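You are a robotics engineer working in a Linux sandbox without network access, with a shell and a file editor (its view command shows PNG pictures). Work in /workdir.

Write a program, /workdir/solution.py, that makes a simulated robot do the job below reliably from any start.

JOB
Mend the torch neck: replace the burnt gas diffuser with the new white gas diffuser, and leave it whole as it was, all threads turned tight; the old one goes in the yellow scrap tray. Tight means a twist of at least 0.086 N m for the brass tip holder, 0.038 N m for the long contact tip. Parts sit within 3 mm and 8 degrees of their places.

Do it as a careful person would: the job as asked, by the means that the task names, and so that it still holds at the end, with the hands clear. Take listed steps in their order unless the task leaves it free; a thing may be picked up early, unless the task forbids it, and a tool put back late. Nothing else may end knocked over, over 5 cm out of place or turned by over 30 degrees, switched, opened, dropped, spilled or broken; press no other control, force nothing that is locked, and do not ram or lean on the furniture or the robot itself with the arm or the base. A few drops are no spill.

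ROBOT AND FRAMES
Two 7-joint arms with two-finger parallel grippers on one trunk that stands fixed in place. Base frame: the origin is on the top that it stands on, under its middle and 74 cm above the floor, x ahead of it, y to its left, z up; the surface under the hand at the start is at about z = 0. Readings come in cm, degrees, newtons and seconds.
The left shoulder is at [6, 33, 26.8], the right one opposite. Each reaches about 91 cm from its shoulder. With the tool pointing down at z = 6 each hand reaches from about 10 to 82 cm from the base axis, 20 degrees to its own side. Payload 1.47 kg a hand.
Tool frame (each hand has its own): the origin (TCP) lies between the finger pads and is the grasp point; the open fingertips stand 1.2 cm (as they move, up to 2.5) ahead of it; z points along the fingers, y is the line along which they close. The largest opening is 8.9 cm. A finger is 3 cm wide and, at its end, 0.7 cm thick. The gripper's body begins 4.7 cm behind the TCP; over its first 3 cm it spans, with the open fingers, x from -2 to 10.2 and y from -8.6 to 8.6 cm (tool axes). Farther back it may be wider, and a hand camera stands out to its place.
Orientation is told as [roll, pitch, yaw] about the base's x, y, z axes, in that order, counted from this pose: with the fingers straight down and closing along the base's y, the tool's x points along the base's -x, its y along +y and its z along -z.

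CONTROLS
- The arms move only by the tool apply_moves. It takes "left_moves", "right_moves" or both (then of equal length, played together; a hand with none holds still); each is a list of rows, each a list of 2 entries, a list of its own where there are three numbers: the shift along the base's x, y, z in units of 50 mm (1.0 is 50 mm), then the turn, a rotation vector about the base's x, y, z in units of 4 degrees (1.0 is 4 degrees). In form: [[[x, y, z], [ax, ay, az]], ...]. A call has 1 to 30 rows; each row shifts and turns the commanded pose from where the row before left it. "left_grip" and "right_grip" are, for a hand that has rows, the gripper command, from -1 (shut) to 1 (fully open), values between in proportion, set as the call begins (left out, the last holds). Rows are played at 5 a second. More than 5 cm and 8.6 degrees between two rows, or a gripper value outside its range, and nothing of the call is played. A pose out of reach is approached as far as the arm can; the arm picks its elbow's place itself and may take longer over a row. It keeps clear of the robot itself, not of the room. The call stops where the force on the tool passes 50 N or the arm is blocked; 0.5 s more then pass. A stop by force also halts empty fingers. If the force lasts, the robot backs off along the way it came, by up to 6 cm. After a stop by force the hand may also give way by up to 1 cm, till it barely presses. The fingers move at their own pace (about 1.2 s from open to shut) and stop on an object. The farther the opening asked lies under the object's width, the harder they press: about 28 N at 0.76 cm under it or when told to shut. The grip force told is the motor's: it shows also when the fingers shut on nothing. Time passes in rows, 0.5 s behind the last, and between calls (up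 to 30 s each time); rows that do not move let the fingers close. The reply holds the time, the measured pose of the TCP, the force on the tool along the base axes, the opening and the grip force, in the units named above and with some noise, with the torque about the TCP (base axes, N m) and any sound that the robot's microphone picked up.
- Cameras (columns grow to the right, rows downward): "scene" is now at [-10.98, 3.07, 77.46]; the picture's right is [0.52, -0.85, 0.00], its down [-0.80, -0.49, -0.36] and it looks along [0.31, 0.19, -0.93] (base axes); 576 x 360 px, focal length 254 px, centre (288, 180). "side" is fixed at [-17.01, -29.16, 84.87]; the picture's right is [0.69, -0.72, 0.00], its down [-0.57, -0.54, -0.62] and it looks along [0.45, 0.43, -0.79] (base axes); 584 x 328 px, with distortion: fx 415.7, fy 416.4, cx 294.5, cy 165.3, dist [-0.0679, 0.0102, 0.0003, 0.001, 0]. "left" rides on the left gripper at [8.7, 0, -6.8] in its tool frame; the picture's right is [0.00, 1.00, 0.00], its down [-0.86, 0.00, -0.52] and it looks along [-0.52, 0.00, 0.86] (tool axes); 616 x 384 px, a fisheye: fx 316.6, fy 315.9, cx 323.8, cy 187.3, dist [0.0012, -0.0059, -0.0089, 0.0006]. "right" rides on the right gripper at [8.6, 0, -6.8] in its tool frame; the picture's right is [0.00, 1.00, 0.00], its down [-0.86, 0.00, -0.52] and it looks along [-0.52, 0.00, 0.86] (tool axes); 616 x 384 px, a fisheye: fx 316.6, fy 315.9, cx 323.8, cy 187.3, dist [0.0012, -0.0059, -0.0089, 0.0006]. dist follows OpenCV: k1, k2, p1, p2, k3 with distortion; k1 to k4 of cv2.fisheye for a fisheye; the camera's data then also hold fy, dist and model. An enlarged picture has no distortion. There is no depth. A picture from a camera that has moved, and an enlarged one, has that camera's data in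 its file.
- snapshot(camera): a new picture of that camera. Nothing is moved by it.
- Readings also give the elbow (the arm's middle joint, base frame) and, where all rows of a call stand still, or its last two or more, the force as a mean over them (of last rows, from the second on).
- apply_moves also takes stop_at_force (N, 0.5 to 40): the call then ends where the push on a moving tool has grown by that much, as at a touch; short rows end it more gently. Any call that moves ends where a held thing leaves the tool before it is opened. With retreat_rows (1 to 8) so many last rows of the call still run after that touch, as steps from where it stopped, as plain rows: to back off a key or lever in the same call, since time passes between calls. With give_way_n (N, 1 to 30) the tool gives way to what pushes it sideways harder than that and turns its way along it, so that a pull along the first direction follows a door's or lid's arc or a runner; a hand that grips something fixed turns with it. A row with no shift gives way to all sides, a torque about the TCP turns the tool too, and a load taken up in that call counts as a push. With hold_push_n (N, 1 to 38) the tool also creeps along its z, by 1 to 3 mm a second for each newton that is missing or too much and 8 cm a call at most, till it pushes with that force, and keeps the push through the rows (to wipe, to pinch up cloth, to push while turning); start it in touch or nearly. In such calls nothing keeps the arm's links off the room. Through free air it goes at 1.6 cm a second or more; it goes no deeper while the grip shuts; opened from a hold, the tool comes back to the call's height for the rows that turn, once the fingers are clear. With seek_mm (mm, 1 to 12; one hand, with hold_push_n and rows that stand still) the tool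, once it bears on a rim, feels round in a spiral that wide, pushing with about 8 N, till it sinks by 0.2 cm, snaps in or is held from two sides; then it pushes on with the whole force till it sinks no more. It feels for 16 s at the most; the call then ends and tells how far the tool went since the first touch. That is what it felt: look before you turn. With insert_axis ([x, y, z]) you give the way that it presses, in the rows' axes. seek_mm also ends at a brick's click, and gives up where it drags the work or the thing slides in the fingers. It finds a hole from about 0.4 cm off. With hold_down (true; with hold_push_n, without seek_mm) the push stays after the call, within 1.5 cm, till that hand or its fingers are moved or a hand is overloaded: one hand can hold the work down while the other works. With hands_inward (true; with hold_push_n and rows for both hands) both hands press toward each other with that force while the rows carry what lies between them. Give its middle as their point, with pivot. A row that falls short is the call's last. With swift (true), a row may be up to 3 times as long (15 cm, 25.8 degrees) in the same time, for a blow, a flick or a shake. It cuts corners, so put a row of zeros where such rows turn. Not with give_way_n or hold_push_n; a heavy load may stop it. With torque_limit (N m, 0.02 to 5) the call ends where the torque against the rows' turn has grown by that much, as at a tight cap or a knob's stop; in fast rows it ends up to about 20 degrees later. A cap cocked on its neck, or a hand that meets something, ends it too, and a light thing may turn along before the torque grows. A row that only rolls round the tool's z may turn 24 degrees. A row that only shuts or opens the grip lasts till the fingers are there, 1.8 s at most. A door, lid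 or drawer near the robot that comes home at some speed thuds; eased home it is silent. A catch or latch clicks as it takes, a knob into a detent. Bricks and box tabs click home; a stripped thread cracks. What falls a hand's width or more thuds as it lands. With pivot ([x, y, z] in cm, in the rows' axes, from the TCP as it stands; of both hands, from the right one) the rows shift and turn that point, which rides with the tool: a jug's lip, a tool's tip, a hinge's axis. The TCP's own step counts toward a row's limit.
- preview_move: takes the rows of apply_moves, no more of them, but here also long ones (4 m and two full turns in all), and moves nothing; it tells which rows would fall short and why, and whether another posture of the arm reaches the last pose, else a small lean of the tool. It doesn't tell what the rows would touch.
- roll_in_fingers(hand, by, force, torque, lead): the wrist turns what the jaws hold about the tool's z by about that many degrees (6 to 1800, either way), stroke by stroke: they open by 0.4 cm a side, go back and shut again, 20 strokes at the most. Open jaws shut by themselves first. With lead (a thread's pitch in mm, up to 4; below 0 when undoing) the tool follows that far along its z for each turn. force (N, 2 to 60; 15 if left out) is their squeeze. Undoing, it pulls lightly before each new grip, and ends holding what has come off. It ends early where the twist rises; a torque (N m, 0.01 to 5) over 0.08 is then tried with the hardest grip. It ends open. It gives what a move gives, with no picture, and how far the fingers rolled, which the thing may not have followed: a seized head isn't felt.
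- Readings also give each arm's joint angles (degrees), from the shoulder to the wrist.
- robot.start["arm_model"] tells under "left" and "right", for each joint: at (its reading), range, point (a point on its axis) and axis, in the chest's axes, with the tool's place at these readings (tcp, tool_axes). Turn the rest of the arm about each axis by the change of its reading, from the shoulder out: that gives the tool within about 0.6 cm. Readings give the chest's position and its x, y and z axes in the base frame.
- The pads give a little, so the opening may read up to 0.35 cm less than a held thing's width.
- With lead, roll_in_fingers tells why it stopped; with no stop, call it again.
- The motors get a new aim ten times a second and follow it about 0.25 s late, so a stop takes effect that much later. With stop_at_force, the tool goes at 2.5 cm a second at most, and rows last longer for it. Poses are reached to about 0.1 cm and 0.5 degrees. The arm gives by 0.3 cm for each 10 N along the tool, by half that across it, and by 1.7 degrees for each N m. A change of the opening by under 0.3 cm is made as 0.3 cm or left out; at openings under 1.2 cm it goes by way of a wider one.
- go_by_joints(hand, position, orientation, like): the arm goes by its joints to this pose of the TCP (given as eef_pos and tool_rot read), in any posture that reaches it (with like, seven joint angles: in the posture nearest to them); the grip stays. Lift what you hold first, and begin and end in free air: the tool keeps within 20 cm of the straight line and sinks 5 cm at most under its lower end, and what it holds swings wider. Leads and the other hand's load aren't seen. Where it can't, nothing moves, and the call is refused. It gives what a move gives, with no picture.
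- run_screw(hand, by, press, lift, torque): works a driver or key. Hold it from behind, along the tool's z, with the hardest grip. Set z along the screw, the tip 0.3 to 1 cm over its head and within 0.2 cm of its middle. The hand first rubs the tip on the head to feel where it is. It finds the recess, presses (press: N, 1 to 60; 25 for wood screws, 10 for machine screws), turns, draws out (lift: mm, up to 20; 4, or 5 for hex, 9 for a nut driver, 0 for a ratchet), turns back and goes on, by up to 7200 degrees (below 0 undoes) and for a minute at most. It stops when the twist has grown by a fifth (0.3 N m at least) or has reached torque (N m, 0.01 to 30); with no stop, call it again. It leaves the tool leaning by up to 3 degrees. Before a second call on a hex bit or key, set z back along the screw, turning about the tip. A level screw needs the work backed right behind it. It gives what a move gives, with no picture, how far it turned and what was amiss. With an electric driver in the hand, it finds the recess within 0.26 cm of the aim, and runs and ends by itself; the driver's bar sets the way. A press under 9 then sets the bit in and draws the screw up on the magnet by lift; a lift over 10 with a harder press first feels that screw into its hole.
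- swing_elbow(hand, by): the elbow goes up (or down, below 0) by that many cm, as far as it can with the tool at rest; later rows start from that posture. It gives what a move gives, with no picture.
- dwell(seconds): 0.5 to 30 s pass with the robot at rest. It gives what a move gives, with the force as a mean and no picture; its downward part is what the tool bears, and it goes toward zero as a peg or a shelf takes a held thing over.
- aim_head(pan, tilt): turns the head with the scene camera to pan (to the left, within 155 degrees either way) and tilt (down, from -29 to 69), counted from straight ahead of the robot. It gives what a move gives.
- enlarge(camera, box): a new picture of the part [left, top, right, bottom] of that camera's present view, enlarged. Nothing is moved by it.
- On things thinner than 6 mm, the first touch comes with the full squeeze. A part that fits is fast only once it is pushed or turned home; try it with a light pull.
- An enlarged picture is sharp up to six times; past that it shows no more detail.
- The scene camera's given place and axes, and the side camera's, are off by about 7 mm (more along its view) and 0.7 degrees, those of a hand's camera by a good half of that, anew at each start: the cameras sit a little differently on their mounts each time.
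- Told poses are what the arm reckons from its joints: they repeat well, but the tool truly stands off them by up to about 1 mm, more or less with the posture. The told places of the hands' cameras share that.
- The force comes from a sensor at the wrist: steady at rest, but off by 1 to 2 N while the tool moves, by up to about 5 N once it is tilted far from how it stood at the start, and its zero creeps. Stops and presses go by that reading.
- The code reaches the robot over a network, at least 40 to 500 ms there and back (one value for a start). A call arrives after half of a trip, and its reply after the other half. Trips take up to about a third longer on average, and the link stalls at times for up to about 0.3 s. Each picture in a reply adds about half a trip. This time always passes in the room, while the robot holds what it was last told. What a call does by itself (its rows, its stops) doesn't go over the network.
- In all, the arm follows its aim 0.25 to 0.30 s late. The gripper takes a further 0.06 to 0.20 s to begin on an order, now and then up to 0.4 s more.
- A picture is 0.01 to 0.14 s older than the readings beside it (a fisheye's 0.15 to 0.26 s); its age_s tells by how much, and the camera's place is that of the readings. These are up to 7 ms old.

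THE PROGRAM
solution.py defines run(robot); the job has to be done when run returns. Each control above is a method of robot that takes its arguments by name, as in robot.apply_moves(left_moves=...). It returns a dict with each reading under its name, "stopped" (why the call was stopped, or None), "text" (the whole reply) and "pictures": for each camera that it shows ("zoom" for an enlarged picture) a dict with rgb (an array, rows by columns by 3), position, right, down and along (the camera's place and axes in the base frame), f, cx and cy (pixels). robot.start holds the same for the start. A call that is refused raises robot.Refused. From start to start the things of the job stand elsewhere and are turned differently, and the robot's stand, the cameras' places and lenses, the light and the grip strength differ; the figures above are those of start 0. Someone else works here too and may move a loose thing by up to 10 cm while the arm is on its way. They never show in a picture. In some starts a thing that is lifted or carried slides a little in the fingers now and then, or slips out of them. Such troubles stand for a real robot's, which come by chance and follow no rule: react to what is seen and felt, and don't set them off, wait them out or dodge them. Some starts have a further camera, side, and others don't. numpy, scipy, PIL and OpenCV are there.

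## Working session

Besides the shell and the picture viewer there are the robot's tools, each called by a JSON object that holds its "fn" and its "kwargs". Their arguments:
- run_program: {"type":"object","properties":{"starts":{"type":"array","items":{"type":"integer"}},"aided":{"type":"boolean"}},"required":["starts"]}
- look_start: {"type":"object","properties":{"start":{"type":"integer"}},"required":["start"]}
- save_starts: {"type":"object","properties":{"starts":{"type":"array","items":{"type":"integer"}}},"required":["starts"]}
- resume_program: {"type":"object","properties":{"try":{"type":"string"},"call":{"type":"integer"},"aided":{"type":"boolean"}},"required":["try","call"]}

Start 0 reads:
time_s: 0.0
left_eef_pos: [25.15, 68.16, 37.18]
left_tool_rot: [0.0, 0.0, 0.0]
left_contact_force: [0.0, 0.0, 0.0]
left_wrist_torque: [0.0, 0.0, 0.0]
left_grip_width: 8.87
left_gripper_force: 0.0
left_joint angles: [-81.9, -15.3, 17.1, 108.4, 4.5, 86.3, 114.4]
left_elbow: [7.09, 29.9, 56.4]
right_eef_pos: [46.25, -0.03, 34.38]
right_tool_rot: [0.0, 0.0, 0.0]
right_contact_force: [0.0, 0.0, 0.0]
right_wrist_torque: [0.0, 0.0, 0.0]
right_grip_width: 8.87
right_gripper_force: 0.1
right_joint angles: [28.9, 8.7, 11.6, 87.6, -1.7, 83.9, -139.5]
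right_elbow: [13.79, -27.49, 54.99]
chest position: [0.01, 0.01, 26.79]
chest axes: [[1.0, 0.0004, 0.0], [-0.0004, 1.0, 0.0], [0.0, 0.0, 1.0]]
head pan, tilt: [31.4, 68.8]
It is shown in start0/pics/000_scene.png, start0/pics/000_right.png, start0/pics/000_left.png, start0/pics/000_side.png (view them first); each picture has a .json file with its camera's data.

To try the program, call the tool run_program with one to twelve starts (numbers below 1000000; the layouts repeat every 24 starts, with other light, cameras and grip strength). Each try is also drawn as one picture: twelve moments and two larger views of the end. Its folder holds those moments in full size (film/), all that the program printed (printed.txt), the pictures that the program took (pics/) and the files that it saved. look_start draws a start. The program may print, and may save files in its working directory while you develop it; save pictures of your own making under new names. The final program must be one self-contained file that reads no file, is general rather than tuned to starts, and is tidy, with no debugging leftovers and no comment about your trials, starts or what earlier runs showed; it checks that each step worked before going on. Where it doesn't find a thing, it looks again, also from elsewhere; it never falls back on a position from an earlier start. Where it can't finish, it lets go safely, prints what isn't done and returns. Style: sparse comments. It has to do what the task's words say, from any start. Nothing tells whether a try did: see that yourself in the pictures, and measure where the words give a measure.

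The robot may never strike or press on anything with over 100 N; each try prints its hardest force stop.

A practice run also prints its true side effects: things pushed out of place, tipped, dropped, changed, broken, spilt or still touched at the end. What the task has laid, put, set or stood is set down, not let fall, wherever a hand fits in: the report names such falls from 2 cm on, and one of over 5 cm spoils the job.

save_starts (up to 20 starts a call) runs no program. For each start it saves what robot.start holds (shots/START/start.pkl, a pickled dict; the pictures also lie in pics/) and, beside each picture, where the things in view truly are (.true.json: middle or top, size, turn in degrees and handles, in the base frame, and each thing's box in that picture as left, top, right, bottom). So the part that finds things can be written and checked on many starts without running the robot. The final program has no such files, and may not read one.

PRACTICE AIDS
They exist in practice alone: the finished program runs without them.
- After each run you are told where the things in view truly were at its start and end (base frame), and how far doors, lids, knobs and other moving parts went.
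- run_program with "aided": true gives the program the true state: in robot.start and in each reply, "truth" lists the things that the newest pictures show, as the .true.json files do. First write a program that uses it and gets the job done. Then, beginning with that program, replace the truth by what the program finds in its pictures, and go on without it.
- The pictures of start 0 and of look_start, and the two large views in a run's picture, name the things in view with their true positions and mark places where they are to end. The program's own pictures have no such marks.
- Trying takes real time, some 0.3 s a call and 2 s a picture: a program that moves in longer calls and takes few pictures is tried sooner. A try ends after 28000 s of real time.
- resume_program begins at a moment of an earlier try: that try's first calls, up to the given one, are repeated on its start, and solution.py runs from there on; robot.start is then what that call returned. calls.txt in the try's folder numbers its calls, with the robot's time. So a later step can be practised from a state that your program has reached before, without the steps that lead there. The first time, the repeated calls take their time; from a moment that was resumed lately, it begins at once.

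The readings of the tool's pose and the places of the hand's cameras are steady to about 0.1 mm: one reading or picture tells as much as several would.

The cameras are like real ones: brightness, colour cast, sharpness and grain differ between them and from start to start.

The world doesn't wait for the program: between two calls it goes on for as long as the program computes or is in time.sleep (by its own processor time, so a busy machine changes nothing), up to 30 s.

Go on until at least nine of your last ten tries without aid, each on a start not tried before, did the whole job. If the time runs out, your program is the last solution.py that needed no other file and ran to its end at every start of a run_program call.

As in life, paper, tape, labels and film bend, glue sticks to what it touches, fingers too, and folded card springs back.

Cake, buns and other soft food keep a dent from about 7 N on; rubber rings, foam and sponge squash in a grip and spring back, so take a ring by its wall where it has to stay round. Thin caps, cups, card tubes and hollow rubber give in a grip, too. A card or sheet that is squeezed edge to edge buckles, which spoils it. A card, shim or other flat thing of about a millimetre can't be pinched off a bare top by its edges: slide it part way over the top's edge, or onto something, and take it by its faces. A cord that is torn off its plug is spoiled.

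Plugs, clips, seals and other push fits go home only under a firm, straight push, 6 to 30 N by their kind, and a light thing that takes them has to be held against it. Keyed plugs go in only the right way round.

```bash
cd /workdir; ls -laR . | head -50; cat start0/pics/*.json; nproc; free -g; python3 -V; pip list 2>/dev/null
```

```text
.:
total 16
drwxr-xr-x  4 agent agent 4096 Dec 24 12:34 .
drwxr-xr-x 22 root  root  4096 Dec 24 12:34 ..
drwxr-xr-x  2 agent agent 4096 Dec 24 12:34 pics
drwxr-xr-x  3 agent agent 4096 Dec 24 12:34 start0

./pics:
total 8
drwxr-xr-x 2 agent agent 4096 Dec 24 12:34 .
drwxr-xr-x 4 agent agent 4096 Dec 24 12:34 ..

./start0:
total 12
drwxr-xr-x 3 agent agent 4096 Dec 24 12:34 .
drwxr-xr-x 4 agent agent 4096 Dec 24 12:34 ..
drwxr-xr-x 2 agent agent 4096 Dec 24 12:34 pics

./start0/pics:
total 1196
drwxr-xr-x 2 agent agent   4096 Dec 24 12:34 .
drwxr-xr-x 3 agent agent   4096 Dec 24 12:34 ..
-rw-r--r-- 1 agent agent    271 Jan  1  1970 000_left.json
-rw-r--r-- 1 agent agent 300443 Jan  1  1970 000_left.png
-rw-r--r-- 1 agent agent    269 Jan  1  1970 000_right.json
-rw-r--r-- 1 agent agent 314934 Jan  1  1970 000_right.png
-rw-r--r-- 1 agent agent    192 Jan  1  1970 000_scene.json
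-rw-r--r-- 1 agent agent 269840 Jan  1  1970 000_scene.png
-rw-r--r-- 1 agent agent    274 Jan  1  1970 000_side.json
-rw-r--r-- 1 agent agent 309039 Jan  1  1970 000_side.png
{"position": [16.39, 68.14, 43.96], "right": [-0.0002, 1.0, -0.0007], "down": [0.8557, 0.0005, 0.5174], "along": [0.5174, -0.0004, -0.8557], "f": 316.6, "cx": 323.8, "cy": 187.3, "fy": 315.9, "dist": [0.0012, -0.0059, -0.0089, 0.0006], "model": "fisheye", "age_s": 0.198}{"position": [37.73, -0.07, 41.07], "right": [-0.0008, 1.0, 0.0003], "down": [0.8562, 0.0005, 0.5167], "along": [0.5167, 0.0006, -0.8562], "f": 316.6, "cx": 323.8, "cy": 187.3, "fy": 315.9, "dist": [0.0012, -0.0059, -0.0089, 0.0006], "model": "fisheye", "age_s": 0.225}{"position": [-10.98, 3.07, 77.46], "right": [0.522, -0.8529, 0.0], "down": [-0.795, -0.4866, -0.3624], "along": [0.3091, 0.1892, -0.932], "f": 253.7, "cx": 288.0, "cy": 180.0, "age_s": 0.099}{"position": [-17.01, -29.16, 84.87], "right": [0.6904, -0.7235, 0.0], "down": [-0.5694, -0.5434, -0.6169], "along": [0.4463, 0.4259, -0.7871], "f": 415.7, "cx": 294.5, "cy": 165.3, "fy": 416.4, "dist": [-0.0679, 0.0102, 0.0003, 0.001, 0], "model": "radial", "age_s": 0.101}2
               total        used        free      shared  buff/cache   available
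Mem:               3           0           3           0           0           3
Swap:              0           0           0
Python 3.13.15
```

View /workdir/start0/pics/000_scene.png

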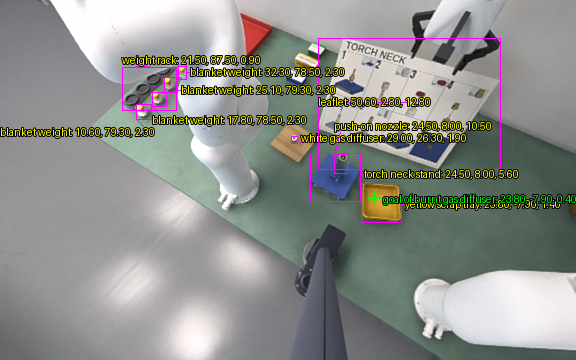

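View /workdir/start0/pics/000_right.png

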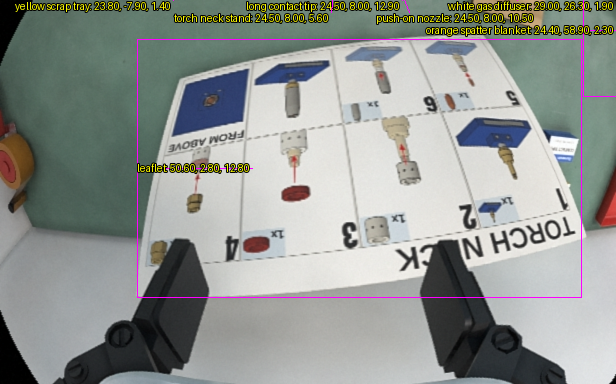

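View /workdir/start0/pics/000_left.png

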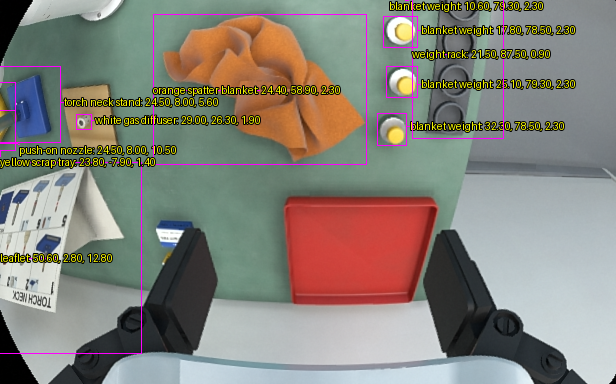

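View /workdir/start0/pics/000_side.png

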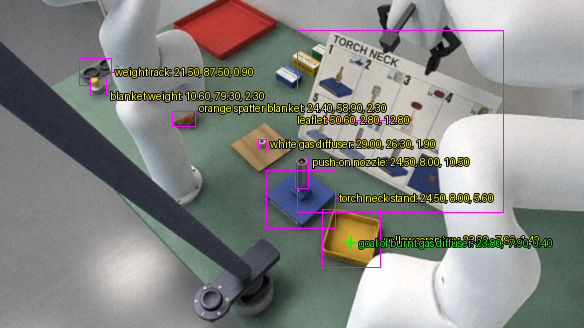

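{"fn": "save_starts", "kwargs": {"starts": [0,1,2,3,4,5,6,7,8,9,10,11]}}

```text
shots/0: start.pkl, pics/000_scene.true.json, pics/000_right.true.json, pics/000_left.true.json, pics/000_side.true.json
shots/1: start.pkl, pics/000_scene.true.json, pics/000_right.true.json, pics/000_left.true.json, pics/000_side.true.json
shots/2: start.pkl, pics/000_scene.true.json, pics/000_right.true.json, pics/000_left.true.json, pics/000_side.true.json
shots/3: start.pkl, pics/000_scene.true.json, pics/000_right.true.json, pics/000_left.true.json, pics/000_side.true.json
shots/4: start.pkl, pics/000_scene.true.json, pics/000_right.true.json, pics/000_left.true.json, pics/000_side.true.json
shots/5: start.pkl, pics/000_scene.true.json, pics/000_right.true.json, pics/000_left.true.json, pics/000_side.true.json
shots/6: start.pkl, pics/000_scene.true.json, pics/000_right.true.json, pics/000_left.true.json, pics/000_side.true.json
shots/7: start.pkl, pics/000_scene.true.json, pics/000_right.true.json, pics/000_left.true.json, pics/000_side.true.json
shots/8: start.pkl, pics/000_scene.true.json, pics/000_right.true.json, pics/000_left.true.json, pics/000_side.true.json
shots/9: start.pkl, pics/000_scene.true.json, pics/000_right.true.json, pics/000_left.true.json, pics/000_side.true.json
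shots/10: start.pkl, pics/000_scene.true.json, pics/000_right.true.json, pics/000_left.true.json, pics/000_side.true.json
shots/11: start.pkl, pics/000_scene.true.json, pics/000_right.true.json, pics/000_left.true.json, pics/000_side.true.json
```

{"fn": "save_starts", "kwargs": {"starts": [12,13,14,15,16,17,18,19,20,21,22,23]}}

```text
shots/12: start.pkl, pics/000_scene.true.json, pics/000_right.true.json, pics/000_left.true.json, pics/000_side.true.json
shots/13: start.pkl, pics/000_scene.true.json, pics/000_right.true.json, pics/000_left.true.json, pics/000_side.true.json
shots/14: start.pkl, pics/000_scene.true.json, pics/000_right.true.json, pics/000_left.true.json, pics/000_side.true.json
shots/15: start.pkl, pics/000_scene.true.json, pics/000_right.true.json, pics/000_left.true.json, pics/000_side.true.json
shots/16: start.pkl, pics/000_scene.true.json, pics/000_right.true.json, pics/000_left.true.json, pics/000_side.true.json
shots/17: start.pkl, pics/000_scene.true.json, pics/000_right.true.json, pics/000_left.true.json, pics/000_side.true.json
shots/18: start.pkl, pics/000_scene.true.json, pics/000_right.true.json, pics/000_left.true.json, pics/000_side.true.json
shots/19: start.pkl, pics/000_scene.true.json, pics/000_right.true.json, pics/000_left.true.json, pics/000_side.true.json
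shots/20: start.pkl, pics/000_scene.true.json, pics/000_right.true.json, pics/000_left.true.json, pics/000_side.true.json
shots/21: start.pkl, pics/000_scene.true.json, pics/000_right.true.json, pics/000_left.true.json, pics/000_side.true.json
shots/22: start.pkl, pics/000_scene.true.json, pics/000_right.true.json, pics/000_left.true.json, pics/000_side.true.json
shots/23: start.pkl, pics/000_scene.true.json, pics/000_right.true.json, pics/000_left.true.json, pics/000_side.true.json
```

```bash
cd /workdir; ls shots/0 shots/0/pics; cat shots/0/pics/000_scene.true.json; echo; cat shots/0/pics/000_right.true.json; python3 -c "
import pickle
d=pickle.load(open('shots/0/start.pkl','rb'))
for k,v in d.items():
    if k=='pictures':
        for c,p in v.items(): print(c,{a:(b if a!='rgb' else b.shape) for a,b in p.items()})
    else: print(k,repr(v))
"
```

```text
shots/0:
pics
start.pkl

shots/0/pics:
000_left.json
000_left.png
000_left.true.json
000_right.json
000_right.png
000_right.true.json
000_scene.json
000_scene.png
000_scene.true.json
000_side.json
000_side.png
000_side.true.json
{"time_s": 0.0, "things": [{"name": "white gas diffuser", "centre": [29.0, 26.3, 1.9], "size": [2.0, 2.0, 2.0], "yaw": -94.0, "tilt": 0, "foot_top_z": [0.9, 2.9], "box": [291, 136, 297, 143]}, {"name": "long contact tip", "centre": [24.5, 8.0, 12.9], "size": [1.0, 1.0, 2.9], "yaw": -90.0, "tilt": 0, "foot_top_z": [11.4, 14.3]}, {"name": "push-on nozzle", "centre": [24.5, 8.0, 10.5], "size": [2.8, 2.8, 8.0], "yaw": -90.0, "tilt": 0, "foot_top_z": [6.5, 14.5], "box": [334, 154, 347, 173]}, {"name": "scrap tray", "top": [23.8, -7.9, 0.4], "size": [10.4, 10.4], "yaw": -64.0}, {"name": "leaflet", "centre": [50.6, 2.8, 12.8], "size": [42.0, 18.8, 25.7], "yaw": -81.0, "tilt": 0, "foot_top_z": [0.0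, 25.7], "box": [318, 38, 500, 169]}, {"name": "orange spatter blanket", "centre": [24.4, 58.9, 2.3], "corners": [[15.9, 59.2, 1.6], [19.7, 45.6, 2.7], [38.1, 63.9, 1.4], [31.9, 74.5, 0.6]], "top_z": 7.5, "own_corners": [[22.6, 60.0, 0.1], [19.7, 45.6, 2.7], [24.0, 57.9, 6.7], [31.9, 74.5, 0.6]], "lies_open": 0.24}, {"name": "blanket weight", "centre": [25.1, 79.3, 2.3], "size": [4.0, 4.0, 4.6], "yaw": -90.0, "tilt": 0, "foot_top_z": [0.0, 4.6], "box": [164, 77, 177, 92]}, {"name": "blanket weight", "centre": [17.8, 78.5, 2.3], "size": [4.0, 4.0, 4.6], "yaw": -90.0, "tilt": 0, "foot_top_z": [0.0, 4.6], "box": [152, 92, 166, 106]}, {"name": "blanket weight", "centre": [32.3, 78.5, 2.3], "size": [4.0, 4.0, 4.6], "yaw": -90.0, "tilt": 0, "foot_top_z": [0.0, 4.6], "box": [178, 66, 186, 79]}, {"name": "blanket weight", "centre": [10.6, 79.3, 2.3], "size": [4.0, 4.0, 4.6], "yaw": -90.0, "tilt": 0, "foot_top_z": [0.0, 4.6], "box": [136, 104, 151, 119]}, {"name": "torch neck stand", "centre": [24.5, 8.0, 5.6], "size": [12.0, 12.0, 11.1], "yaw": -90.0, "tilt": 0, "foot_top_z": [0.0, 11.1], "box": [310, 153, 360, 201]}, {"name": "yellow scrap tray", "centre": [23.8, -7.9, 1.4], "size": [11.0, 11.0, 2.8], "yaw": -64.0, "tilt": 0, "foot_top_z": [0.0, 2.8], "box": [361, 183, 401, 222]}, {"name": "weight rack", "centre": [21.5, 87.5, 0.9], "size": [6.4, 23.6, 1.7], "yaw": -90.0, "tilt": 0, "foot_top_z": [0.0, 1.7], "box": [122, 67, 176, 110]}]}
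{"time_s": 0.0, "things": [{"name": "white gas diffuser", "centre": [29.0, 26.3, 1.9], "size": [2.0, 2.0, 2.0], "yaw": -94.0, "tilt": 0, "foot_top_z": [0.9, 2.9], "box": [504, -32, 531, -8]}, {"name": "long contact tip", "centre": [24.5, 8.0, 12.9], "size": [1.0, 1.0, 2.9], "yaw": -90.0, "tilt": 0, "foot_top_z": [11.4, 14.3], "box": [406, -115, 421, -104]}, {"name": "push-on nozzle", "centre": [24.5, 8.0, 10.5], "size": [2.8, 2.8, 8.0], "yaw": -90.0, "tilt": 0, "foot_top_z": [6.5, 14.5], "box": [376, -127, 442, -71]}, {"name": "scrap tray", "top": [23.8, -7.9, 0.4], "size": [10.4, 10.4], "yaw": -64.0}, {"name": "leaflet", "centre": [50.6, 2.8, 12.8], "size": [42.0, 18.8, 25.7], "yaw": -81.0, "tilt": 0, "foot_top_z": [0.0, 25.7], "box": [137, 39, 581, 297]}, {"name": "orange spatter blanket", "centre": [24.4, 58.9, 2.3], "corners": [[15.9, 59.2, 1.6], [19.7, 45.6, 2.7], [38.1, 63.9, 1.4], [31.9, 74.5, 0.6]], "top_z": 7.5, "own_corners": [[22.6, 60.0, 0.1], [19.7, 45.6, 2.7], [24.0, 57.9, 6.7], [31.9, 74.5, 0.6]], "lies_open": 0.24, "box": [583, -59, 665, 96]}, {"name": "blanket weight", "centre": [25.1, 79.3, 2.3], "size": [4.0, 4.0, 4.6], "yaw": -90.0, "tilt": 0, "foot_top_z": [0.0, 4.6]}, {"name": "blanket weight", "centre": [17.8, 78.5, 2.3], "size": [4.0, 4.0, 4.6], "yaw": -90.0, "tilt": 0, "foot_top_z": [0.0, 4.6]}, {"name": "blanket weight", "centre": [32.3, 78.5, 2.3], "size": [4.0, 4.0, 4.6], "yaw": -90.0, "tilt": 0, "foot_top_z": [0.0, 4.6]}, {"name": "blanket weight", "centre": [10.6, 79.3, 2.3], "size": [4.0, 4.0, 4.6], "yaw": -90.0, "tilt": 0, "foot_top_z": [0.0, 4.6]}, {"name": "torch neck stand", "centre": [24.5, 8.0, 5.6], "size": [12.0, 12.0, 11.1], "yaw": -90.0, "tilt": 0, "foot_top_z": [0.0, 11.1], "box": [335, -119, 460, -22]}, {"name": "yellow scrap tray",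 "centre": [23.8, -7.9, 1.4], "size": [11.0, 11.0, 2.8], "yaw": -64.0, "tilt": 0, "foot_top_z": [0.0, 2.8], "box": [177, -133, 316, -19]}, {"name": "weight rack", "centre": [21.5, 87.5, 0.9], "size": [6.4, 23.6, 1.7], "yaw": -90.0, "tilt": 0, "foot_top_z": [0.0, 1.7]}]}stopped None
text 'time_s: 0.0\nleft_eef_pos: [25.15, 68.16, 37.18]\nleft_tool_rot: [0.0, 0.0, 0.0]\nleft_contact_force: [0.0, 0.0, 0.0]\nleft_wrist_torque: [0.0, 0.0, 0.0]\nleft_grip_width: 8.87\nleft_gripper_force: 0.0\nleft_joint angles: [-81.9, -15.3, 17.1, 108.4, 4.5, 86.3, 114.4]\nleft_elbow: [7.09, 29.9, 56.4]\nright_eef_pos: [46.25, -0.03, 34.38]\nright_tool_rot: [0.0, 0.0, 0.0]\nright_contact_force: [0.0, 0.0, 0.0]\nright_wrist_torque: [0.0, 0.0, 0.0]\nright_grip_width: 8.87\nright_gripper_force: 0.1\nright_joint angles: [28.9, 8.7, 11.6, 87.6, -1.7, 83.9, -139.5]\nright_elbow: [13.79, -27.49, 54.99]\nchest position: [0.01, 0.01, 26.79]\nchest axes: [[1.0, 0.0004, 0.0], [-0.0004, 1.0, 0.0], [0.0, 0.0, 1.0]]\nhead pan, tilt: [31.4, 68.8]'
time_s 0.0
left_eef_pos [25.15, 68.16, 37.18]
left_tool_rot [0.0, 0.0, 0.0]
left_contact_force [0.0, 0.0, 0.0]
left_wrist_torque [0.0, 0.0, 0.0]
left_grip_width 8.87
left_gripper_force 0.0
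left_joint angles [-81.9, -15.3, 17.1, 108.4, 4.5, 86.3, 114.4]
left_elbow [7.09, 29.9, 56.4]
right_eef_pos [46.25, -0.03, 34.38]
right_tool_rot [0.0, 0.0, 0.0]
right_contact_force [0.0, 0.0, 0.0]
right_wrist_torque [0.0, 0.0, 0.0]
right_grip_width 8.87
right_gripper_force 0.1
right_joint angles [28.9, 8.7, 11.6, 87.6, -1.7, 83.9, -139.5]
right_elbow [13.79, -27.49, 54.99]
chest position [0.01, 0.01, 26.79]
chest axes [[1.0, 0.0004, 0.0], [-0.0004, 1.0, 0.0], [0.0, 0.0, 1.0]]
head pan, tilt [31.4, 68.8]
scene {'position': array([-10.98,   3.07,  77.46]), 'right': array([ 0.522 , -0.8529,  0.    ]), 'down': array([-0.795 , -0.4866, -0.3624]), 'along': array([ 0.3091,  0.1892, -0.932 ]), 'f': 253.7, 'cx': 288.0, 'cy': 180.0, 'age_s': 0.099, 'rgb': (360, 576, 3)}
right {'position': array([37.73, -0.07, 41.07]), 'right': array([-8.e-04,  1.e+00,  3.e-04]), 'down': array([8.562e-01, 5.000e-04, 5.167e-01]), 'along': array([ 5.167e-01,  6.000e-04, -8.562e-01]), 'f': 316.6, 'cx': 323.8, 'cy': 187.3, 'fy': 315.9, 'dist': array([ 0.0012, -0.0059, -0.0089,  0.0006]), 'model': 'fisheye', 'age_s': 0.225, 'rgb': (384, 616, 3)}
left {'position': array([16.39, 68.14, 43.96]), 'right': array([-2.e-04,  1.e+00, -7.e-04]), 'down': array([8.557e-01, 5.000e-04, 5.174e-01]), 'along': array([ 5.174e-01, -4.000e-04, -8.557e-01]), 'f': 316.6, 'cx': 323.8, 'cy': 187.3, 'fy': 315.9, 'dist': array([ 0.0012, -0.0059, -0.0089,  0.0006]), 'model': 'fisheye', 'age_s': 0.198, 'rgb': (384, 616, 3)}
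side {'position': array([-17.01, -29.16,  84.87]), 'right': array([ 0.6904, -0.7235,  0.    ]), 'down': array([-0.5694, -0.5434, -0.6169]), 'along': array([ 0.4463,  0.4259, -0.7871]), 'f': 415.7, 'cx': 294.5, 'cy': 165.3, 'fy': 416.4, 'dist': array([-0.0679,  0.0102,  0.0003,  0.001 ,  0.    ]), 'model': 'radial', 'age_s': 0.101, 'rgb': (328, 584, 3)}
arm_model {'left': {'at': [-81.87, -15.28, 17.15, 108.36, 4.5, 86.29, 114.42], 'range': [[-175.0, 175.0], [-116.0, 118.0], [-175.0, 175.0], [-3.0, 181.0], [-175.0, 175.0], [-95.0, 178.0], [-175.0, 175.0]], 'point': [[6.0, 33.0, 0.0], [6.0, 33.0, 0.0], [4.91, 25.36, 28.27], [7.12, 29.93, 29.59], [22.01, 61.26, 35.08], [22.01, 61.26, 35.08], [25.16, 68.17, 25.38]], 'axis': [[0.0, 0.0, -1.0], [-0.9899, 0.1415, 0.0], [0.0373, 0.2609, -0.9647], [-0.9057, 0.4168, 0.0777], [-0.4126, -0.9086, 0.0649], [-0.9106, 0.4134, -0.0005], [-0.0004, 0.0004, 1.0]], 'slides': [False, False, False, False, False, False, False], 'tcp': [25.16, 68.17, 10.4], 'tool_axes': [[-1.0, 0.0, -0.0004], [0.0, 1.0, -0.0004], [0.0004, -0.0004, -1.0]]}, 'right': {'at': [28.89, 8.67, 11.55, 87.59, -1.69, 83.92, -139.53], 'range': [[-175.0, 175.0], [-116.0, 118.0], [-175.0, 175.0], [-3.0, 181.0], [-175.0, 175.0], [-95.0, 178.0], [-175.0, 175.0]], 'point': [[6.0, -33.0, 0.0], [6.0, -33.0, 0.0], [9.87, -30.87, 28.97], [13.81, -27.49, 28.19], [40.49, -5.02, 32.27], [40.49, -5.02, 32.27], [46.26, -0.08, 22.57]], 'axis': [[0.0, 0.0, 1.0], [-0.4831, 0.8756, 0.0], [0.1319, 0.0728, 0.9886], [-0.6467, 0.7622, 0.0302], [0.7562, 0.6457, -0.106], [-0.6493, 0.7605, 0.0008], [-0.0005, 0.0006, -1.0]], 'slides': [False, False, False, False, False, False, False], 'tcp': [46.25, -0.07, 7.59], 'tool_axes': [[-1.0, -0.0003, 0.0005], [-0.0003, 1.0, 0.0006], [-0.0005, 0.0006, -1.0]]}}
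```

```bash
cd /workdir; cat > summ.py <<'E'
import json,pickle,glob
for s in range(24):
    d=pickle.load(open(f'shots/{s}/start.pkl','rb'))
    T={}
    for f in glob.glob(f'shots/{s}/pics/*.true.json'):
        for t in json.load(open(f))['things']:
            T[t['name']]=t
    print('==',s,'L',d['left_eef_pos'],'R',d['right_eef_pos'],d['head pan, tilt'],d['chest position'],list(d['pictures']))
    for n,t in T.items():
        if n in('scrap tray',) or 'blanket' in n or 'rack' in n: continue
        print('   ',n,t.get('centre'),t.get('size'),t.get('yaw'),t.get('foot_top_z'))
E
python3 summ.py
```

```text
== 0 L [25.15, 68.16, 37.18] R [46.25, -0.03, 34.38] [31.4, 68.8] [0.01, 0.01, 26.79] ['scene', 'right', 'left', 'side']
    white gas diffuser [29.0, 26.3, 1.9] [2.0, 2.0, 2.0] -94.0 [0.9, 2.9]
    long contact tip [24.5, 8.0, 12.9] [1.0, 1.0, 2.9] -90.0 [11.4, 14.3]
    push-on nozzle [24.5, 8.0, 10.5] [2.8, 2.8, 8.0] -90.0 [6.5, 14.5]
    leaflet [50.6, 2.8, 12.8] [42.0, 18.8, 25.7] -81.0 [0.0, 25.7]
    torch neck stand [24.5, 8.0, 5.6] [12.0, 12.0, 11.1] -90.0 [0.0, 11.1]
    yellow scrap tray [23.8, -7.9, 1.4] [11.0, 11.0, 2.8] -64.0 [0.0, 2.8]Traceback (most recent call last):
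  File "/workdir/summ.py", line 8, in <module>
    print('==',s,'L',d['left_eef_pos'],'R',d['right_eef_pos'],d['head pan, tilt'],d['chest position'],list(d['pictures']))
                                                              ~^^^^^^^^^^^^^^^^^^
KeyError: 'head pan, tilt'
```

```bash
cd /workdir; mkdir -p v; python3 -c "
from PIL import Image
for k in range(2):
    W=Image.new('RGB',(576*3,360*4))
    for i in range(12):
        im=Image.open(f'shots/{k*12+i}/pics/000_scene.png'); print(im.size,end='')
        W.paste(im,((i%3)*576,(i//3)*360))
    W.save(f'v/scene{k}.png')
im=Image.open('shots/0/pics/000_right.png').rotate(180).resize((1848,1152),Image.LANCZOS); im.save('v/leaf0.png')
"
```

```text
(576, 360)(576, 360)(576, 360)(576, 360)(576, 360)(576, 360)(576, 360)(576, 360)(576, 360)(576, 360)(576, 360)(576, 360)(576, 360)(576, 360)(576, 360)(576, 360)(576, 360)(576, 360)(576, 360)(576, 360)(576, 360)(576, 360)(576, 360)(576, 360)
```

```bash
cd /workdir; sed -i "s/d\['head pan, tilt'\]/d.get('head pan, tilt')/" summ.py; python3 summ.py
```

```text
== 0 L [25.15, 68.16, 37.18] R [46.25, -0.03, 34.38] [31.4, 68.8] [0.01, 0.01, 26.79] ['scene', 'right', 'left', 'side']
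    white gas diffuser [29.0, 26.3, 1.9] [2.0, 2.0, 2.0] -94.0 [0.9, 2.9]
    long contact tip [24.5, 8.0, 12.9] [1.0, 1.0, 2.9] -90.0 [11.4, 14.3]
    push-on nozzle [24.5, 8.0, 10.5] [2.8, 2.8, 8.0] -90.0 [6.5, 14.5]
    leaflet [50.6, 2.8, 12.8] [42.0, 18.8, 25.7] -81.0 [0.0, 25.7]
    torch neck stand [24.5, 8.0, 5.6] [12.0, 12.0, 11.1] -90.0 [0.0, 11.1]
    yellow scrap tray [23.8, -7.9, 1.4] [11.0, 11.0, 2.8] -64.0 [0.0, 2.8]
== 1 L [37.52, 11.26, 41.01] R [35.56, -16.33, 43.11] None [-0.01, 0.01, 26.8] ['scene', 'right', 'left', 'side']
    white gas diffuser [28.6, 15.2, 1.9] [2.0, 2.0, 2.0] -93.0 [0.9, 2.9]
    long contact tip [24.5, -2.0, 12.9] [1.0, 1.0, 2.9] -90.0 [11.4, 14.3]
    push-on nozzle [24.5, -2.0, 10.5] [2.8, 2.8, 8.0] -90.0 [6.5, 14.5]
    leaflet [48.4, -2.9, 12.8] [42.0, 18.8, 25.7] -86.0 [0.0, 25.7]
    spares board [28.6, 15.2, 0.9] [12.0, 12.0, 1.7] -93.0 [0.0, 1.7]
    yellow scrap tray [25.9, -17.6, 1.4] [11.0, 11.0, 2.8] -110.0 [0.0, 2.8]
    torch neck stand [24.5, -2.0, 5.6] [12.0, 12.0, 11.1] -90.0 [0.0, 11.1]
== 2 L [38.7, 5.44, 30.16] R [35.38, -29.87, 40.47] None [-0.01, -0.0, 26.8] ['scene', 'right', 'left', 'side']
    white gas diffuser [25.1, 10.3, 1.9] [2.0, 2.0, 2.0] -111.0 [0.9, 2.9]
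    long contact tip [24.5, -7.0, 12.9] [1.0, 1.0, 2.9] -90.0 [11.4, 14.3]
    push-on nozzle [24.5, -7.0, 10.5] [2.8, 2.8, 8.0] -90.0 [6.5, 14.5]
    leaflet [49.5, -11.5, 12.8] [42.0, 18.8, 25.7] -84.0 [0.0, 25.7]
    spares board [25.1, 10.3, 0.9] [12.0, 12.0, 1.7] -111.0 [0.0, 1.7]
    torch neck stand [24.5, -7.0, 5.6] [12.0, 12.0, 11.1] -90.0 [0.0, 11.1]
    contact tip box [53.5, 25.0, 1.4] [7.0, 4.5, 2.8] -90.0 [0.0, 2.8]
    gas nozzle box [61.5, 25.0, 1.8] [9.0, 3.5, 3.5] -90.0 [0.0, 3.5]
    yellow scrap tray [23.5, -27.9, 1.4] [11.0, 11.0, 2.8] -111.0 [0.0, 2.8]
== 3 L [40.18, 36.24, 42.81] R [46.23, -1.91, 35.1] None [0.01, 0.01, 26.8] ['scene', 'right', 'left', 'side']
    white gas diffuser [26.0, 25.8, 1.9] [2.0, 2.0, 2.0] -79.0 [0.9, 2.9]
    long contact tip [24.5, 8.0, 12.9] [1.0, 1.0, 2.9] -90.0 [11.4, 14.3]
    push-on nozzle [24.5, 8.0, 10.5] [2.8, 2.8, 8.0] -90.0 [6.5, 14.5]
    leaflet [49.9, 8.5, 12.8] [42.0, 18.8, 25.7] -83.0 [0.0, 25.7]
    torch neck stand [24.5, 8.0, 5.6] [12.0, 12.0, 11.1] -90.0 [0.0, 11.1]
    yellow scrap tray [23.8, -8.2, 1.4] [11.0, 11.0, 2.8] -91.0 [0.0, 2.8]
    contact tip box [53.5, 40.0, 1.4] [7.0, 4.5, 2.8] -90.0 [0.0, 2.8]
== 4 L [38.24, 8.54, 34.5] R [33.62, -20.09, 40.78] None [-0.01, 0.01, 26.79] ['scene', 'right', 'left', 'side']
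    white gas diffuser [26.3, 14.5, 1.9] [2.0, 2.0, 2.0] -109.0 [0.9, 2.9]
    long contact tip [24.5, -2.0, 12.9] [1.0, 1.0, 2.9] -90.0 [11.4, 14.3]
    push-on nozzle [24.5, -2.0, 10.5] [2.8, 2.8, 8.0] -90.0 [6.5, 14.5]
    leaflet [50.3, -3.2, 12.8] [42.0, 18.8, 25.7] -103.0 [0.0, 25.7]
    spares board [26.3, 14.5, 0.9] [12.0, 12.0, 1.7] -109.0 [0.0, 1.7]
    torch neck stand [24.5, -2.0, 5.6] [12.0, 12.0, 11.1] -90.0 [0.0, 11.1]
    yellow scrap tray [25.3, -20.0, 1.4] [11.0, 11.0, 2.8] -97.0 [0.0, 2.8]
    contact tip box [53.5, 30.0, 1.4] [7.0, 4.5, 2.8] -90.0 [0.0, 2.8]
== 5 L [32.62, 32.93, 40.84] R [52.76, -8.27, 36.43] None [-0.02, -0.01, 26.8] ['scene', 'right', 'left', 'side']
    white gas diffuser [24.4, 25.2, 1.9] [2.0, 2.0, 2.0] -120.0 [0.9, 2.9]
    long contact tip [24.5, 8.0, 12.9] [1.0, 1.0, 2.9] -90.0 [11.4, 14.3]
    push-on nozzle [24.5, 8.0, 10.5] [2.8, 2.8, 8.0] -90.0 [6.5, 14.5]
    leaflet [46.4, 9.4, 12.8] [42.0, 18.8, 25.7] -94.0 [0.0, 25.7]
    spares board [24.4, 25.2, 0.9] [12.0, 12.0, 1.7] -120.0 [0.0, 1.7]
== 6 L [37.27, 12.06, 42.16] R [35.9, -15.71, 39.25] None [0.0, 0.01, 26.8] ['scene', 'right', 'left', 'side']
    white gas diffuser [23.4, 17.0, 1.9] [2.0, 2.0, 2.0] -124.0 [0.9, 2.9]
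    long contact tip [24.5, -2.0, 12.9] [1.0, 1.0, 2.9] -90.0 [11.4, 14.3]
    push-on nozzle [24.5, -2.0, 10.5] [2.8, 2.8, 8.0] -90.0 [6.5, 14.5]
    leaflet [49.4, -1.7, 12.8] [42.0, 18.8, 25.7] -107.0 [0.0, 25.7]
    yellow scrap tray [26.1, -20.2, 1.4] [11.0, 11.0, 2.8] -92.0 [0.0, 2.8]
    torch neck stand [24.5, -2.0, 5.6] [12.0, 12.0, 11.1] -90.0 [0.0, 11.1]
    spares board [23.4, 17.0, 0.9] [12.0, 12.0, 1.7] -124.0 [0.0, 1.7]
== 7 L [36.83, 13.32, 35.32] R [33.21, -20.74, 40.58] None [0.01, -0.01, 26.78] ['scene', 'right', 'left', 'side']
    white gas diffuser [25.0, 17.2, 1.9] [2.0, 2.0, 2.0] -55.0 [0.9, 2.9]
    long contact tip [24.5, -2.0, 12.9] [1.0, 1.0, 2.9] -90.0 [11.4, 14.3]
    push-on nozzle [24.5, -2.0, 10.5] [2.8, 2.8, 8.0] -90.0 [6.5, 14.5]
    leaflet [49.6, -0.7, 12.8] [42.0, 18.8, 25.7] -89.0 [0.0, 25.7]
    spares board [25.0, 17.2, 0.9] [12.0, 12.0, 1.7] -55.0 [0.0, 1.7]
    torch neck stand [24.5, -2.0, 5.6] [12.0, 12.0, 11.1] -90.0 [0.0, 11.1]
    yellow scrap tray [23.4, -24.3, 1.4] [11.0, 11.0, 2.8] -88.0 [0.0, 2.8]
    contact tip box [53.5, 30.0, 1.4] [7.0, 4.5, 2.8] -90.0 [0.0, 2.8]
    gas nozzle box [61.5, 30.0, 1.8] [9.0, 3.5, 3.5] -90.0 [0.0, 3.5]
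== 8 L [36.24, 14.79, 41.82] R [38.83, -25.12, 33.37] None [0.02, 0.0, 26.8] ['scene', 'right', 'left', 'side']
    white gas diffuser [27.2, 12.8, 1.9] [2.0, 2.0, 2.0] -82.0 [0.9, 2.9]
    long contact tip [24.5, -2.0, 12.9] [1.0, 1.0, 2.9] -90.0 [11.4, 14.3]
    push-on nozzle [24.5, -2.0, 10.5] [2.8, 2.8, 8.0] -90.0 [6.5, 14.5]
    yellow scrap tray [23.1, -20.0, 1.4] [11.0, 11.0, 2.8] -110.0 [0.0, 2.8]
    leaflet [46.5, 3.0, 12.8] [42.0, 18.8, 25.7] -92.0 [0.0, 25.7]
    torch neck stand [24.5, -2.0, 5.6] [12.0, 12.0, 11.1] -90.0 [0.0, 11.1]
    spares board [27.2, 12.8, 0.9] [12.0, 12.0, 1.7] -82.0 [0.0, 1.7]
== 9 L [36.54, 14.05, 38.16] R [33.48, -20.29, 40.23] None [-0.02, 0.01, 26.81] ['scene', 'right', 'left', 'side']
    white gas diffuser [23.6, 15.9, 1.9] [2.0, 2.0, 2.0] -108.0 [0.9, 2.9]
    long contact tip [24.5, -2.0, 12.9] [1.0, 1.0, 2.9] -90.0 [11.4, 14.3]
    push-on nozzle [24.5, -2.0, 10.5] [2.8, 2.8, 8.0] -90.0 [6.5, 14.5]
    leaflet [50.4, -3.4, 12.8] [42.0, 18.8, 25.7] -109.0 [0.0, 25.7]
    spares board [23.6, 15.9, 0.9] [12.0, 12.0, 1.7] -108.0 [0.0, 1.7]
    yellow scrap tray [25.2, -19.5, 1.4] [11.0, 11.0, 2.8] -70.0 [0.0, 2.8]
    torch neck stand [24.5, -2.0, 5.6] [12.0, 12.0, 11.1] -90.0 [0.0, 11.1]
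    contact tip box [53.5, 30.0, 1.4] [7.0, 4.5, 2.8] -90.0 [0.0, 2.8]
== 10 L [31.94, 2.64, 38.29] R [33.12, -32.27, 37.14] None [0.0, -0.01, 26.81] ['scene', 'right', 'left', 'side']
    white gas diffuser [25.6, 7.6, 1.9] [2.0, 2.0, 2.0] -86.0 [0.9, 2.9]
    long contact tip [24.5, -7.0, 12.9] [1.0, 1.0, 2.9] -90.0 [11.4, 14.3]
    push-on nozzle [24.5, -7.0, 10.5] [2.8, 2.8, 8.0] -90.0 [6.5, 14.5]
    leaflet [48.3, -9.4, 12.8] [42.0, 18.8, 25.7] -94.0 [0.0, 25.7]
    yellow scrap tray [22.3, -27.5, 1.4] [11.0, 11.0, 2.8] -80.0 [0.0, 2.8]
    spares board [25.6, 7.6, 0.9] [12.0, 12.0, 1.7] -86.0 [0.0, 1.7]
    torch neck stand [24.5, -7.0, 5.6] [12.0, 12.0, 11.1] -90.0 [0.0, 11.1]
== 11 L [39.07, 3.01, 30.13] R [33.31, -32.09, 38.34] None [-0.02, -0.0, 26.78] ['scene', 'right', 'left', 'side']
    white gas diffuser [28.5, 7.9, 1.9] [2.0, 2.0, 2.0] -94.0 [0.9, 2.9]
    long contact tip [24.5, -7.0, 12.9] [1.0, 1.0, 2.9] -90.0 [11.4, 14.3]
    push-on nozzle [24.5, -7.0, 10.5] [2.8, 2.8, 8.0] -90.0 [6.5, 14.5]
    leaflet [50.2, -4.1, 12.8] [42.0, 18.8, 25.7] -86.0 [0.0, 25.7]
    spares board [28.5, 7.9, 0.9] [12.0, 12.0, 1.7] -94.0 [0.0, 1.7]
    torch neck stand [24.5, -7.0, 5.6] [12.0, 12.0, 11.1] -90.0 [0.0, 11.1]
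    contact tip box [53.5, 25.0, 1.4] [7.0, 4.5, 2.8] -90.0 [0.0, 2.8]
    yellow scrap tray [24.2, -24.6, 1.4] [11.0, 11.0, 2.8] -108.0 [0.0, 2.8]
    gas nozzle box [61.5, 25.0, 1.8] [9.0, 3.5, 3.5] -90.0 [0.0, 3.5]
== 12 L [37.3, 27.36, 33.83] R [38.18, -8.71, 34.6] None [-0.01, 0.01, 26.79] ['scene', 'right', 'left', 'side']
    white gas diffuser [22.5, 21.2, 1.9] [2.0, 2.0, 2.0] -101.0 [0.9, 2.9]
    long contact tip [24.5, 3.0, 12.9] [1.0, 1.0, 2.9] -90.0 [11.4, 14.3]
    push-on nozzle [24.5, 3.0, 10.5] [2.8, 2.8, 8.0] -90.0 [6.5, 14.5]
    leaflet [44.6, -0.3, 12.8] [42.0, 18.8, 25.7] -98.0 [0.0, 25.7]
    spares board [22.5, 21.2, 0.9] [12.0, 12.0, 1.7] -101.0 [0.0, 1.7]
    contact tip box [53.5, 35.0, 1.4] [7.0, 4.5, 2.8] -90.0 [0.0, 2.8]
    yellow scrap tray [23.4, -13.5, 1.4] [11.0, 11.0, 2.8] -111.0 [0.0, 2.8]
    torch neck stand [24.5, 3.0, 5.6] [12.0, 12.0, 11.1] -90.0 [0.0, 11.1]
    gas nozzle box [61.5, 35.0, 1.8] [9.0, 3.5, 3.5] -90.0 [0.0, 3.5]
== 13 L [36.92, 13.01, 40.92] R [38.51, -25.64, 34.62] None [-0.0, 0.01, 26.79] ['scene', 'right', 'left', 'side']
    white gas diffuser [22.1, 13.8, 1.9] [2.0, 2.0, 2.0] -91.0 [0.9, 2.9]
    long contact tip [24.5, -2.0, 12.9] [1.0, 1.0, 2.9] -90.0 [11.4, 14.3]
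    push-on nozzle [24.5, -2.0, 10.5] [2.8, 2.8, 8.0] -90.0 [6.5, 14.5]
    leaflet [44.4, 0.9, 12.8] [42.0, 18.8, 25.7] -84.0 [0.0, 25.7]
    yellow scrap tray [23.3, -19.4, 1.4] [11.0, 11.0, 2.8] -123.0 [0.0, 2.8]
    torch neck stand [24.5, -2.0, 5.6] [12.0, 12.0, 11.1] -90.0 [0.0, 11.1]
    spares board [22.1, 13.8, 0.9] [12.0, 12.0, 1.7] -91.0 [0.0, 1.7]
== 14 L [38.4, 7.68, 33.75] R [35.84, -15.75, 40.14] None [0.01, -0.0, 26.81] ['scene', 'right', 'left', 'side']
    white gas diffuser [24.9, 17.1, 1.9] [2.0, 2.0, 2.0] -66.0 [0.9, 2.9]
    long contact tip [24.5, -2.0, 12.9] [1.0, 1.0, 2.9] -90.0 [11.4, 14.3]
    push-on nozzle [24.5, -2.0, 10.5] [2.8, 2.8, 8.0] -90.0 [6.5, 14.5]
    leaflet [46.9, 0.0, 12.8] [42.0, 18.8, 25.7] -99.0 [0.0, 25.7]
    torch neck stand [24.5, -2.0, 5.6] [12.0, 12.0, 11.1] -90.0 [0.0, 11.1]
    spares board [24.9, 17.1, 0.9] [12.0, 12.0, 1.7] -66.0 [0.0, 1.7]
    yellow scrap tray [25.6, -24.8, 1.4] [11.0, 11.0, 2.8] -88.0 [0.0, 2.8]
    contact tip box [53.5, 30.0, 1.4] [7.0, 4.5, 2.8] -90.0 [0.0, 2.8]
== 15 L [37.9, 9.79, 33.94] R [32.8, -21.5, 38.3] None [-0.01, 0.01, 26.8] ['scene', 'right', 'left', 'side']
    white gas diffuser [23.4, 16.0, 1.9] [2.0, 2.0, 2.0] -115.0 [0.9, 2.9]
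    long contact tip [24.5, -2.0, 12.9] [1.0, 1.0, 2.9] -90.0 [11.4, 14.3]
    push-on nozzle [24.5, -2.0, 10.5] [2.8, 2.8, 8.0] -90.0 [6.5, 14.5]
    leaflet [49.8, -4.6, 12.8] [42.0, 18.8, 25.7] -73.0 [0.0, 25.7]
    spares board [23.4, 16.0, 0.9] [12.0, 12.0, 1.7] -115.0 [0.0, 1.7]
    torch neck stand [24.5, -2.0, 5.6] [12.0, 12.0, 11.1] -90.0 [0.0, 11.1]
    yellow scrap tray [23.3, -20.2, 1.4] [11.0, 11.0, 2.8] -87.0 [0.0, 2.8]
    contact tip box [53.5, 30.0, 1.4] [7.0, 4.5, 2.8] -90.0 [0.0, 2.8]
    gas nozzle box [61.5, 30.0, 1.8] [9.0, 3.5, 3.5] -90.0 [0.0, 3.5]
== 16 L [37.09, 12.65, 33.8] R [35.25, -17.09, 36.52] None [-0.01, 0.01, 26.8] ['scene', 'right', 'left', 'side']
    white gas diffuser [26.1, 15.2, 1.9] [2.0, 2.0, 2.0] -111.0 [0.9, 2.9]
    long contact tip [24.5, -2.0, 12.9] [1.0, 1.0, 2.9] -90.0 [11.4, 14.3]
    push-on nozzle [24.5, -2.0, 10.5] [2.8, 2.8, 8.0] -90.0 [6.5, 14.5]
    leaflet [48.9, -1.9, 12.8] [42.0, 18.8, 25.7] -94.0 [0.0, 25.7]
    spares board [26.1, 15.2, 0.9] [12.0, 12.0, 1.7] -111.0 [0.0, 1.7]
    torch neck stand [24.5, -2.0, 5.6] [12.0, 12.0, 11.1] -90.0 [0.0, 11.1]
    yellow scrap tray [23.0, -16.2, 1.4] [11.0, 11.0, 2.8] -93.0 [0.0, 2.8]
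    contact tip box [53.5, 30.0, 1.4] [7.0, 4.5, 2.8] -90.0 [0.0, 2.8]
    gas nozzle box [61.5, 30.0, 1.8] [9.0, 3.5, 3.5] -90.0 [0.0, 3.5]
== 17 L [38.18, 8.43, 38.35] R [44.17, -25.16, 34.25] None [-0.01, 0.0, 26.8] ['scene', 'right', 'left', 'side']
    white gas diffuser [22.1, 12.8, 1.9] [2.0, 2.0, 2.0] -94.0 [0.9, 2.9]
    long contact tip [24.5, -2.0, 12.9] [1.0, 1.0, 2.9] -90.0 [11.4, 14.3]
    push-on nozzle [24.5, -2.0, 10.5] [2.8, 2.8, 8.0] -90.0 [6.5, 14.5]
    leaflet [45.8, -5.1, 12.8] [42.0, 18.8, 25.7] -80.0 [0.0, 25.7]
    yellow scrap tray [22.6, -19.7, 1.4] [11.0, 11.0, 2.8] -99.0 [0.0, 2.8]
    torch neck stand [24.5, -2.0, 5.6] [12.0, 12.0, 11.1] -90.0 [0.0, 11.1]
    spares board [22.1, 12.8, 0.9] [12.0, 12.0, 1.7] -94.0 [0.0, 1.7]
== 18 L [36.36, 14.44, 38.45] R [35.82, -15.77, 33.01] None [-0.01, 0.01, 26.8] ['scene', 'right', 'left', 'side']
    white gas diffuser [22.3, 15.4, 1.9] [2.0, 2.0, 2.0] -63.0 [0.9, 2.9]
    long contact tip [24.5, -2.0, 12.9] [1.0, 1.0, 2.9] -90.0 [11.4, 14.3]
    push-on nozzle [24.5, -2.0, 10.5] [2.8, 2.8, 8.0] -90.0 [6.5, 14.5]
    leaflet [44.1, 2.9, 12.8] [42.0, 18.8, 25.7] -90.0 [0.0, 25.7]
    yellow scrap tray [23.6, -20.6, 1.4] [11.0, 11.0, 2.8] -114.0 [0.0, 2.8]
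    torch neck stand [24.5, -2.0, 5.6] [12.0, 12.0, 11.1] -90.0 [0.0, 11.1]
    spares board [22.3, 15.4, 0.9] [12.0, 12.0, 1.7] -63.0 [0.0, 1.7]
    contact tip box [53.5, 30.0, 1.4] [7.0, 4.5, 2.8] -90.0 [0.0, 2.8]
== 19 L [37.68, 10.69, 35.7] R [39.54, -23.98, 32.78] None [0.0, -0.01, 26.81] ['scene', 'right', 'left', 'side']
    white gas diffuser [25.1, 13.6, 1.9] [2.0, 2.0, 2.0] -95.0 [0.9, 2.9]
    long contact tip [24.5, -2.0, 12.9] [1.0, 1.0, 2.9] -90.0 [11.4, 14.3]
    push-on nozzle [24.5, -2.0, 10.5] [2.8, 2.8, 8.0] -90.0 [6.5, 14.5]
    leaflet [47.8, -6.7, 12.8] [42.0, 18.8, 25.7] -83.0 [0.0, 25.7]
    yellow scrap tray [24.0, -21.7, 1.4] [11.0, 11.0, 2.8] -52.0 [0.0, 2.8]
    spares board [25.1, 13.6, 0.9] [12.0, 12.0, 1.7] -95.0 [0.0, 1.7]
    torch neck stand [24.5, -2.0, 5.6] [12.0, 12.0, 11.1] -90.0 [0.0, 11.1]
    contact tip box [53.5, 30.0, 1.4] [7.0, 4.5, 2.8] -90.0 [0.0, 2.8]
== 20 L [36.45, 14.4, 33.32] R [43.39, -26.25, 36.07] None [-0.0, -0.0, 26.79] ['scene', 'right', 'left', 'side']
    white gas diffuser [26.6, 16.5, 1.9] [2.0, 2.0, 2.0] -101.0 [0.9, 2.9]
    long contact tip [24.5, -2.0, 12.9] [1.0, 1.0, 2.9] -90.0 [11.4, 14.3]
    push-on nozzle [24.5, -2.0, 10.5] [2.8, 2.8, 8.0] -90.0 [6.5, 14.5]
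    leaflet [47.1, -1.8, 12.8] [42.0, 18.8, 25.7] -86.0 [0.0, 25.7]
    spares board [26.6, 16.5, 0.9] [12.0, 12.0, 1.7] -101.0 [0.0, 1.7]
    torch neck stand [24.5, -2.0, 5.6] [12.0, 12.0, 11.1] -90.0 [0.0, 11.1]
    contact tip box [53.5, 30.0, 1.4] [7.0, 4.5, 2.8] -90.0 [0.0, 2.8]
    yellow scrap tray [26.1, -22.8, 1.4] [11.0, 11.0, 2.8] -85.0 [0.0, 2.8]
    gas nozzle box [61.5, 30.0, 1.8] [9.0, 3.5, 3.5] -90.0 [0.0, 3.5]
== 21 L [31.28, 23.59, 41.41] R [38.91, -4.22, 41.93] None [-0.02, -0.01, 26.78] ['scene', 'right', 'left', 'side']
    white gas diffuser [28.4, 26.5, 1.9] [2.0, 2.0, 2.0] -95.0 [0.9, 2.9]
    long contact tip [24.5, 8.0, 12.9] [1.0, 1.0, 2.9] -90.0 [11.4, 14.3]
    push-on nozzle [24.5, 8.0, 10.5] [2.8, 2.8, 8.0] -90.0 [6.5, 14.5]
    leaflet [49.3, 9.0, 12.8] [42.0, 18.8, 25.7] -95.0 [0.0, 25.7]
    spares board [28.4, 26.5, 0.9] [12.0, 12.0, 1.7] -95.0 [0.0, 1.7]
    torch neck stand [24.5, 8.0, 5.6] [12.0, 12.0, 11.1] -90.0 [0.0, 11.1]
    yellow scrap tray [24.0, -11.3, 1.4] [11.0, 11.0, 2.8] -75.0 [0.0, 2.8]
== 22 L [38.79, 5.34, 33.58] R [39.43, -39.81, 42.22] None [0.0, 0.01, 26.82] ['scene', 'right', 'left', 'side']
    white gas diffuser [26.8, 11.9, 1.9] [2.0, 2.0, 2.0] -93.0 [0.9, 2.9]
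    long contact tip [24.5, -7.0, 12.9] [1.0, 1.0, 2.9] -90.0 [11.4, 14.3]
    push-on nozzle [24.5, -7.0, 10.5] [2.8, 2.8, 8.0] -90.0 [6.5, 14.5]
    leaflet [49.3, -11.7, 12.8] [42.0, 18.8, 25.7] -96.0 [0.0, 25.7]
    spares board [26.8, 11.9, 0.9] [12.0, 12.0, 1.7] -93.0 [0.0, 1.7]
    torch neck stand [24.5, -7.0, 5.6] [12.0, 12.0, 11.1] -90.0 [0.0, 11.1]
    contact tip box [53.5, 25.0, 1.4] [7.0, 4.5, 2.8] -90.0 [0.0, 2.8]
    gas nozzle box [61.5, 25.0, 1.8] [9.0, 3.5, 3.5] -90.0 [0.0, 3.5]
== 23 L [41.78, 42.2, 33.66] R [39.12, -1.25, 41.49] None [-0.01, -0.0, 26.82] ['scene', 'right', 'left', 'side']
    white gas diffuser [16.9, 22.5, 1.9] [2.0, 2.0, 2.0] -84.0 [0.9, 2.9]
    long contact tip [19.5, 8.0, 12.9] [1.0, 1.0, 2.9] -90.0 [11.4, 14.3]
    push-on nozzle [19.5, 8.0, 10.5] [2.8, 2.8, 8.0] -90.0 [6.5, 14.5]
    contact tip box [48.5, 40.0, 1.4] [7.0, 4.5, 2.8] -90.0 [0.0, 2.8]
    leaflet [42.9, 7.1, 12.8] [42.0, 18.8, 25.7] -106.0 [0.0, 25.7]
    gas nozzle box [56.5, 40.0, 1.8] [9.0, 3.5, 3.5] -90.0 [0.0, 3.5]
    drive roller box [64.5, 40.0, 1.6] [5.5, 5.0, 3.2] -90.0 [0.0, 3.2]
```

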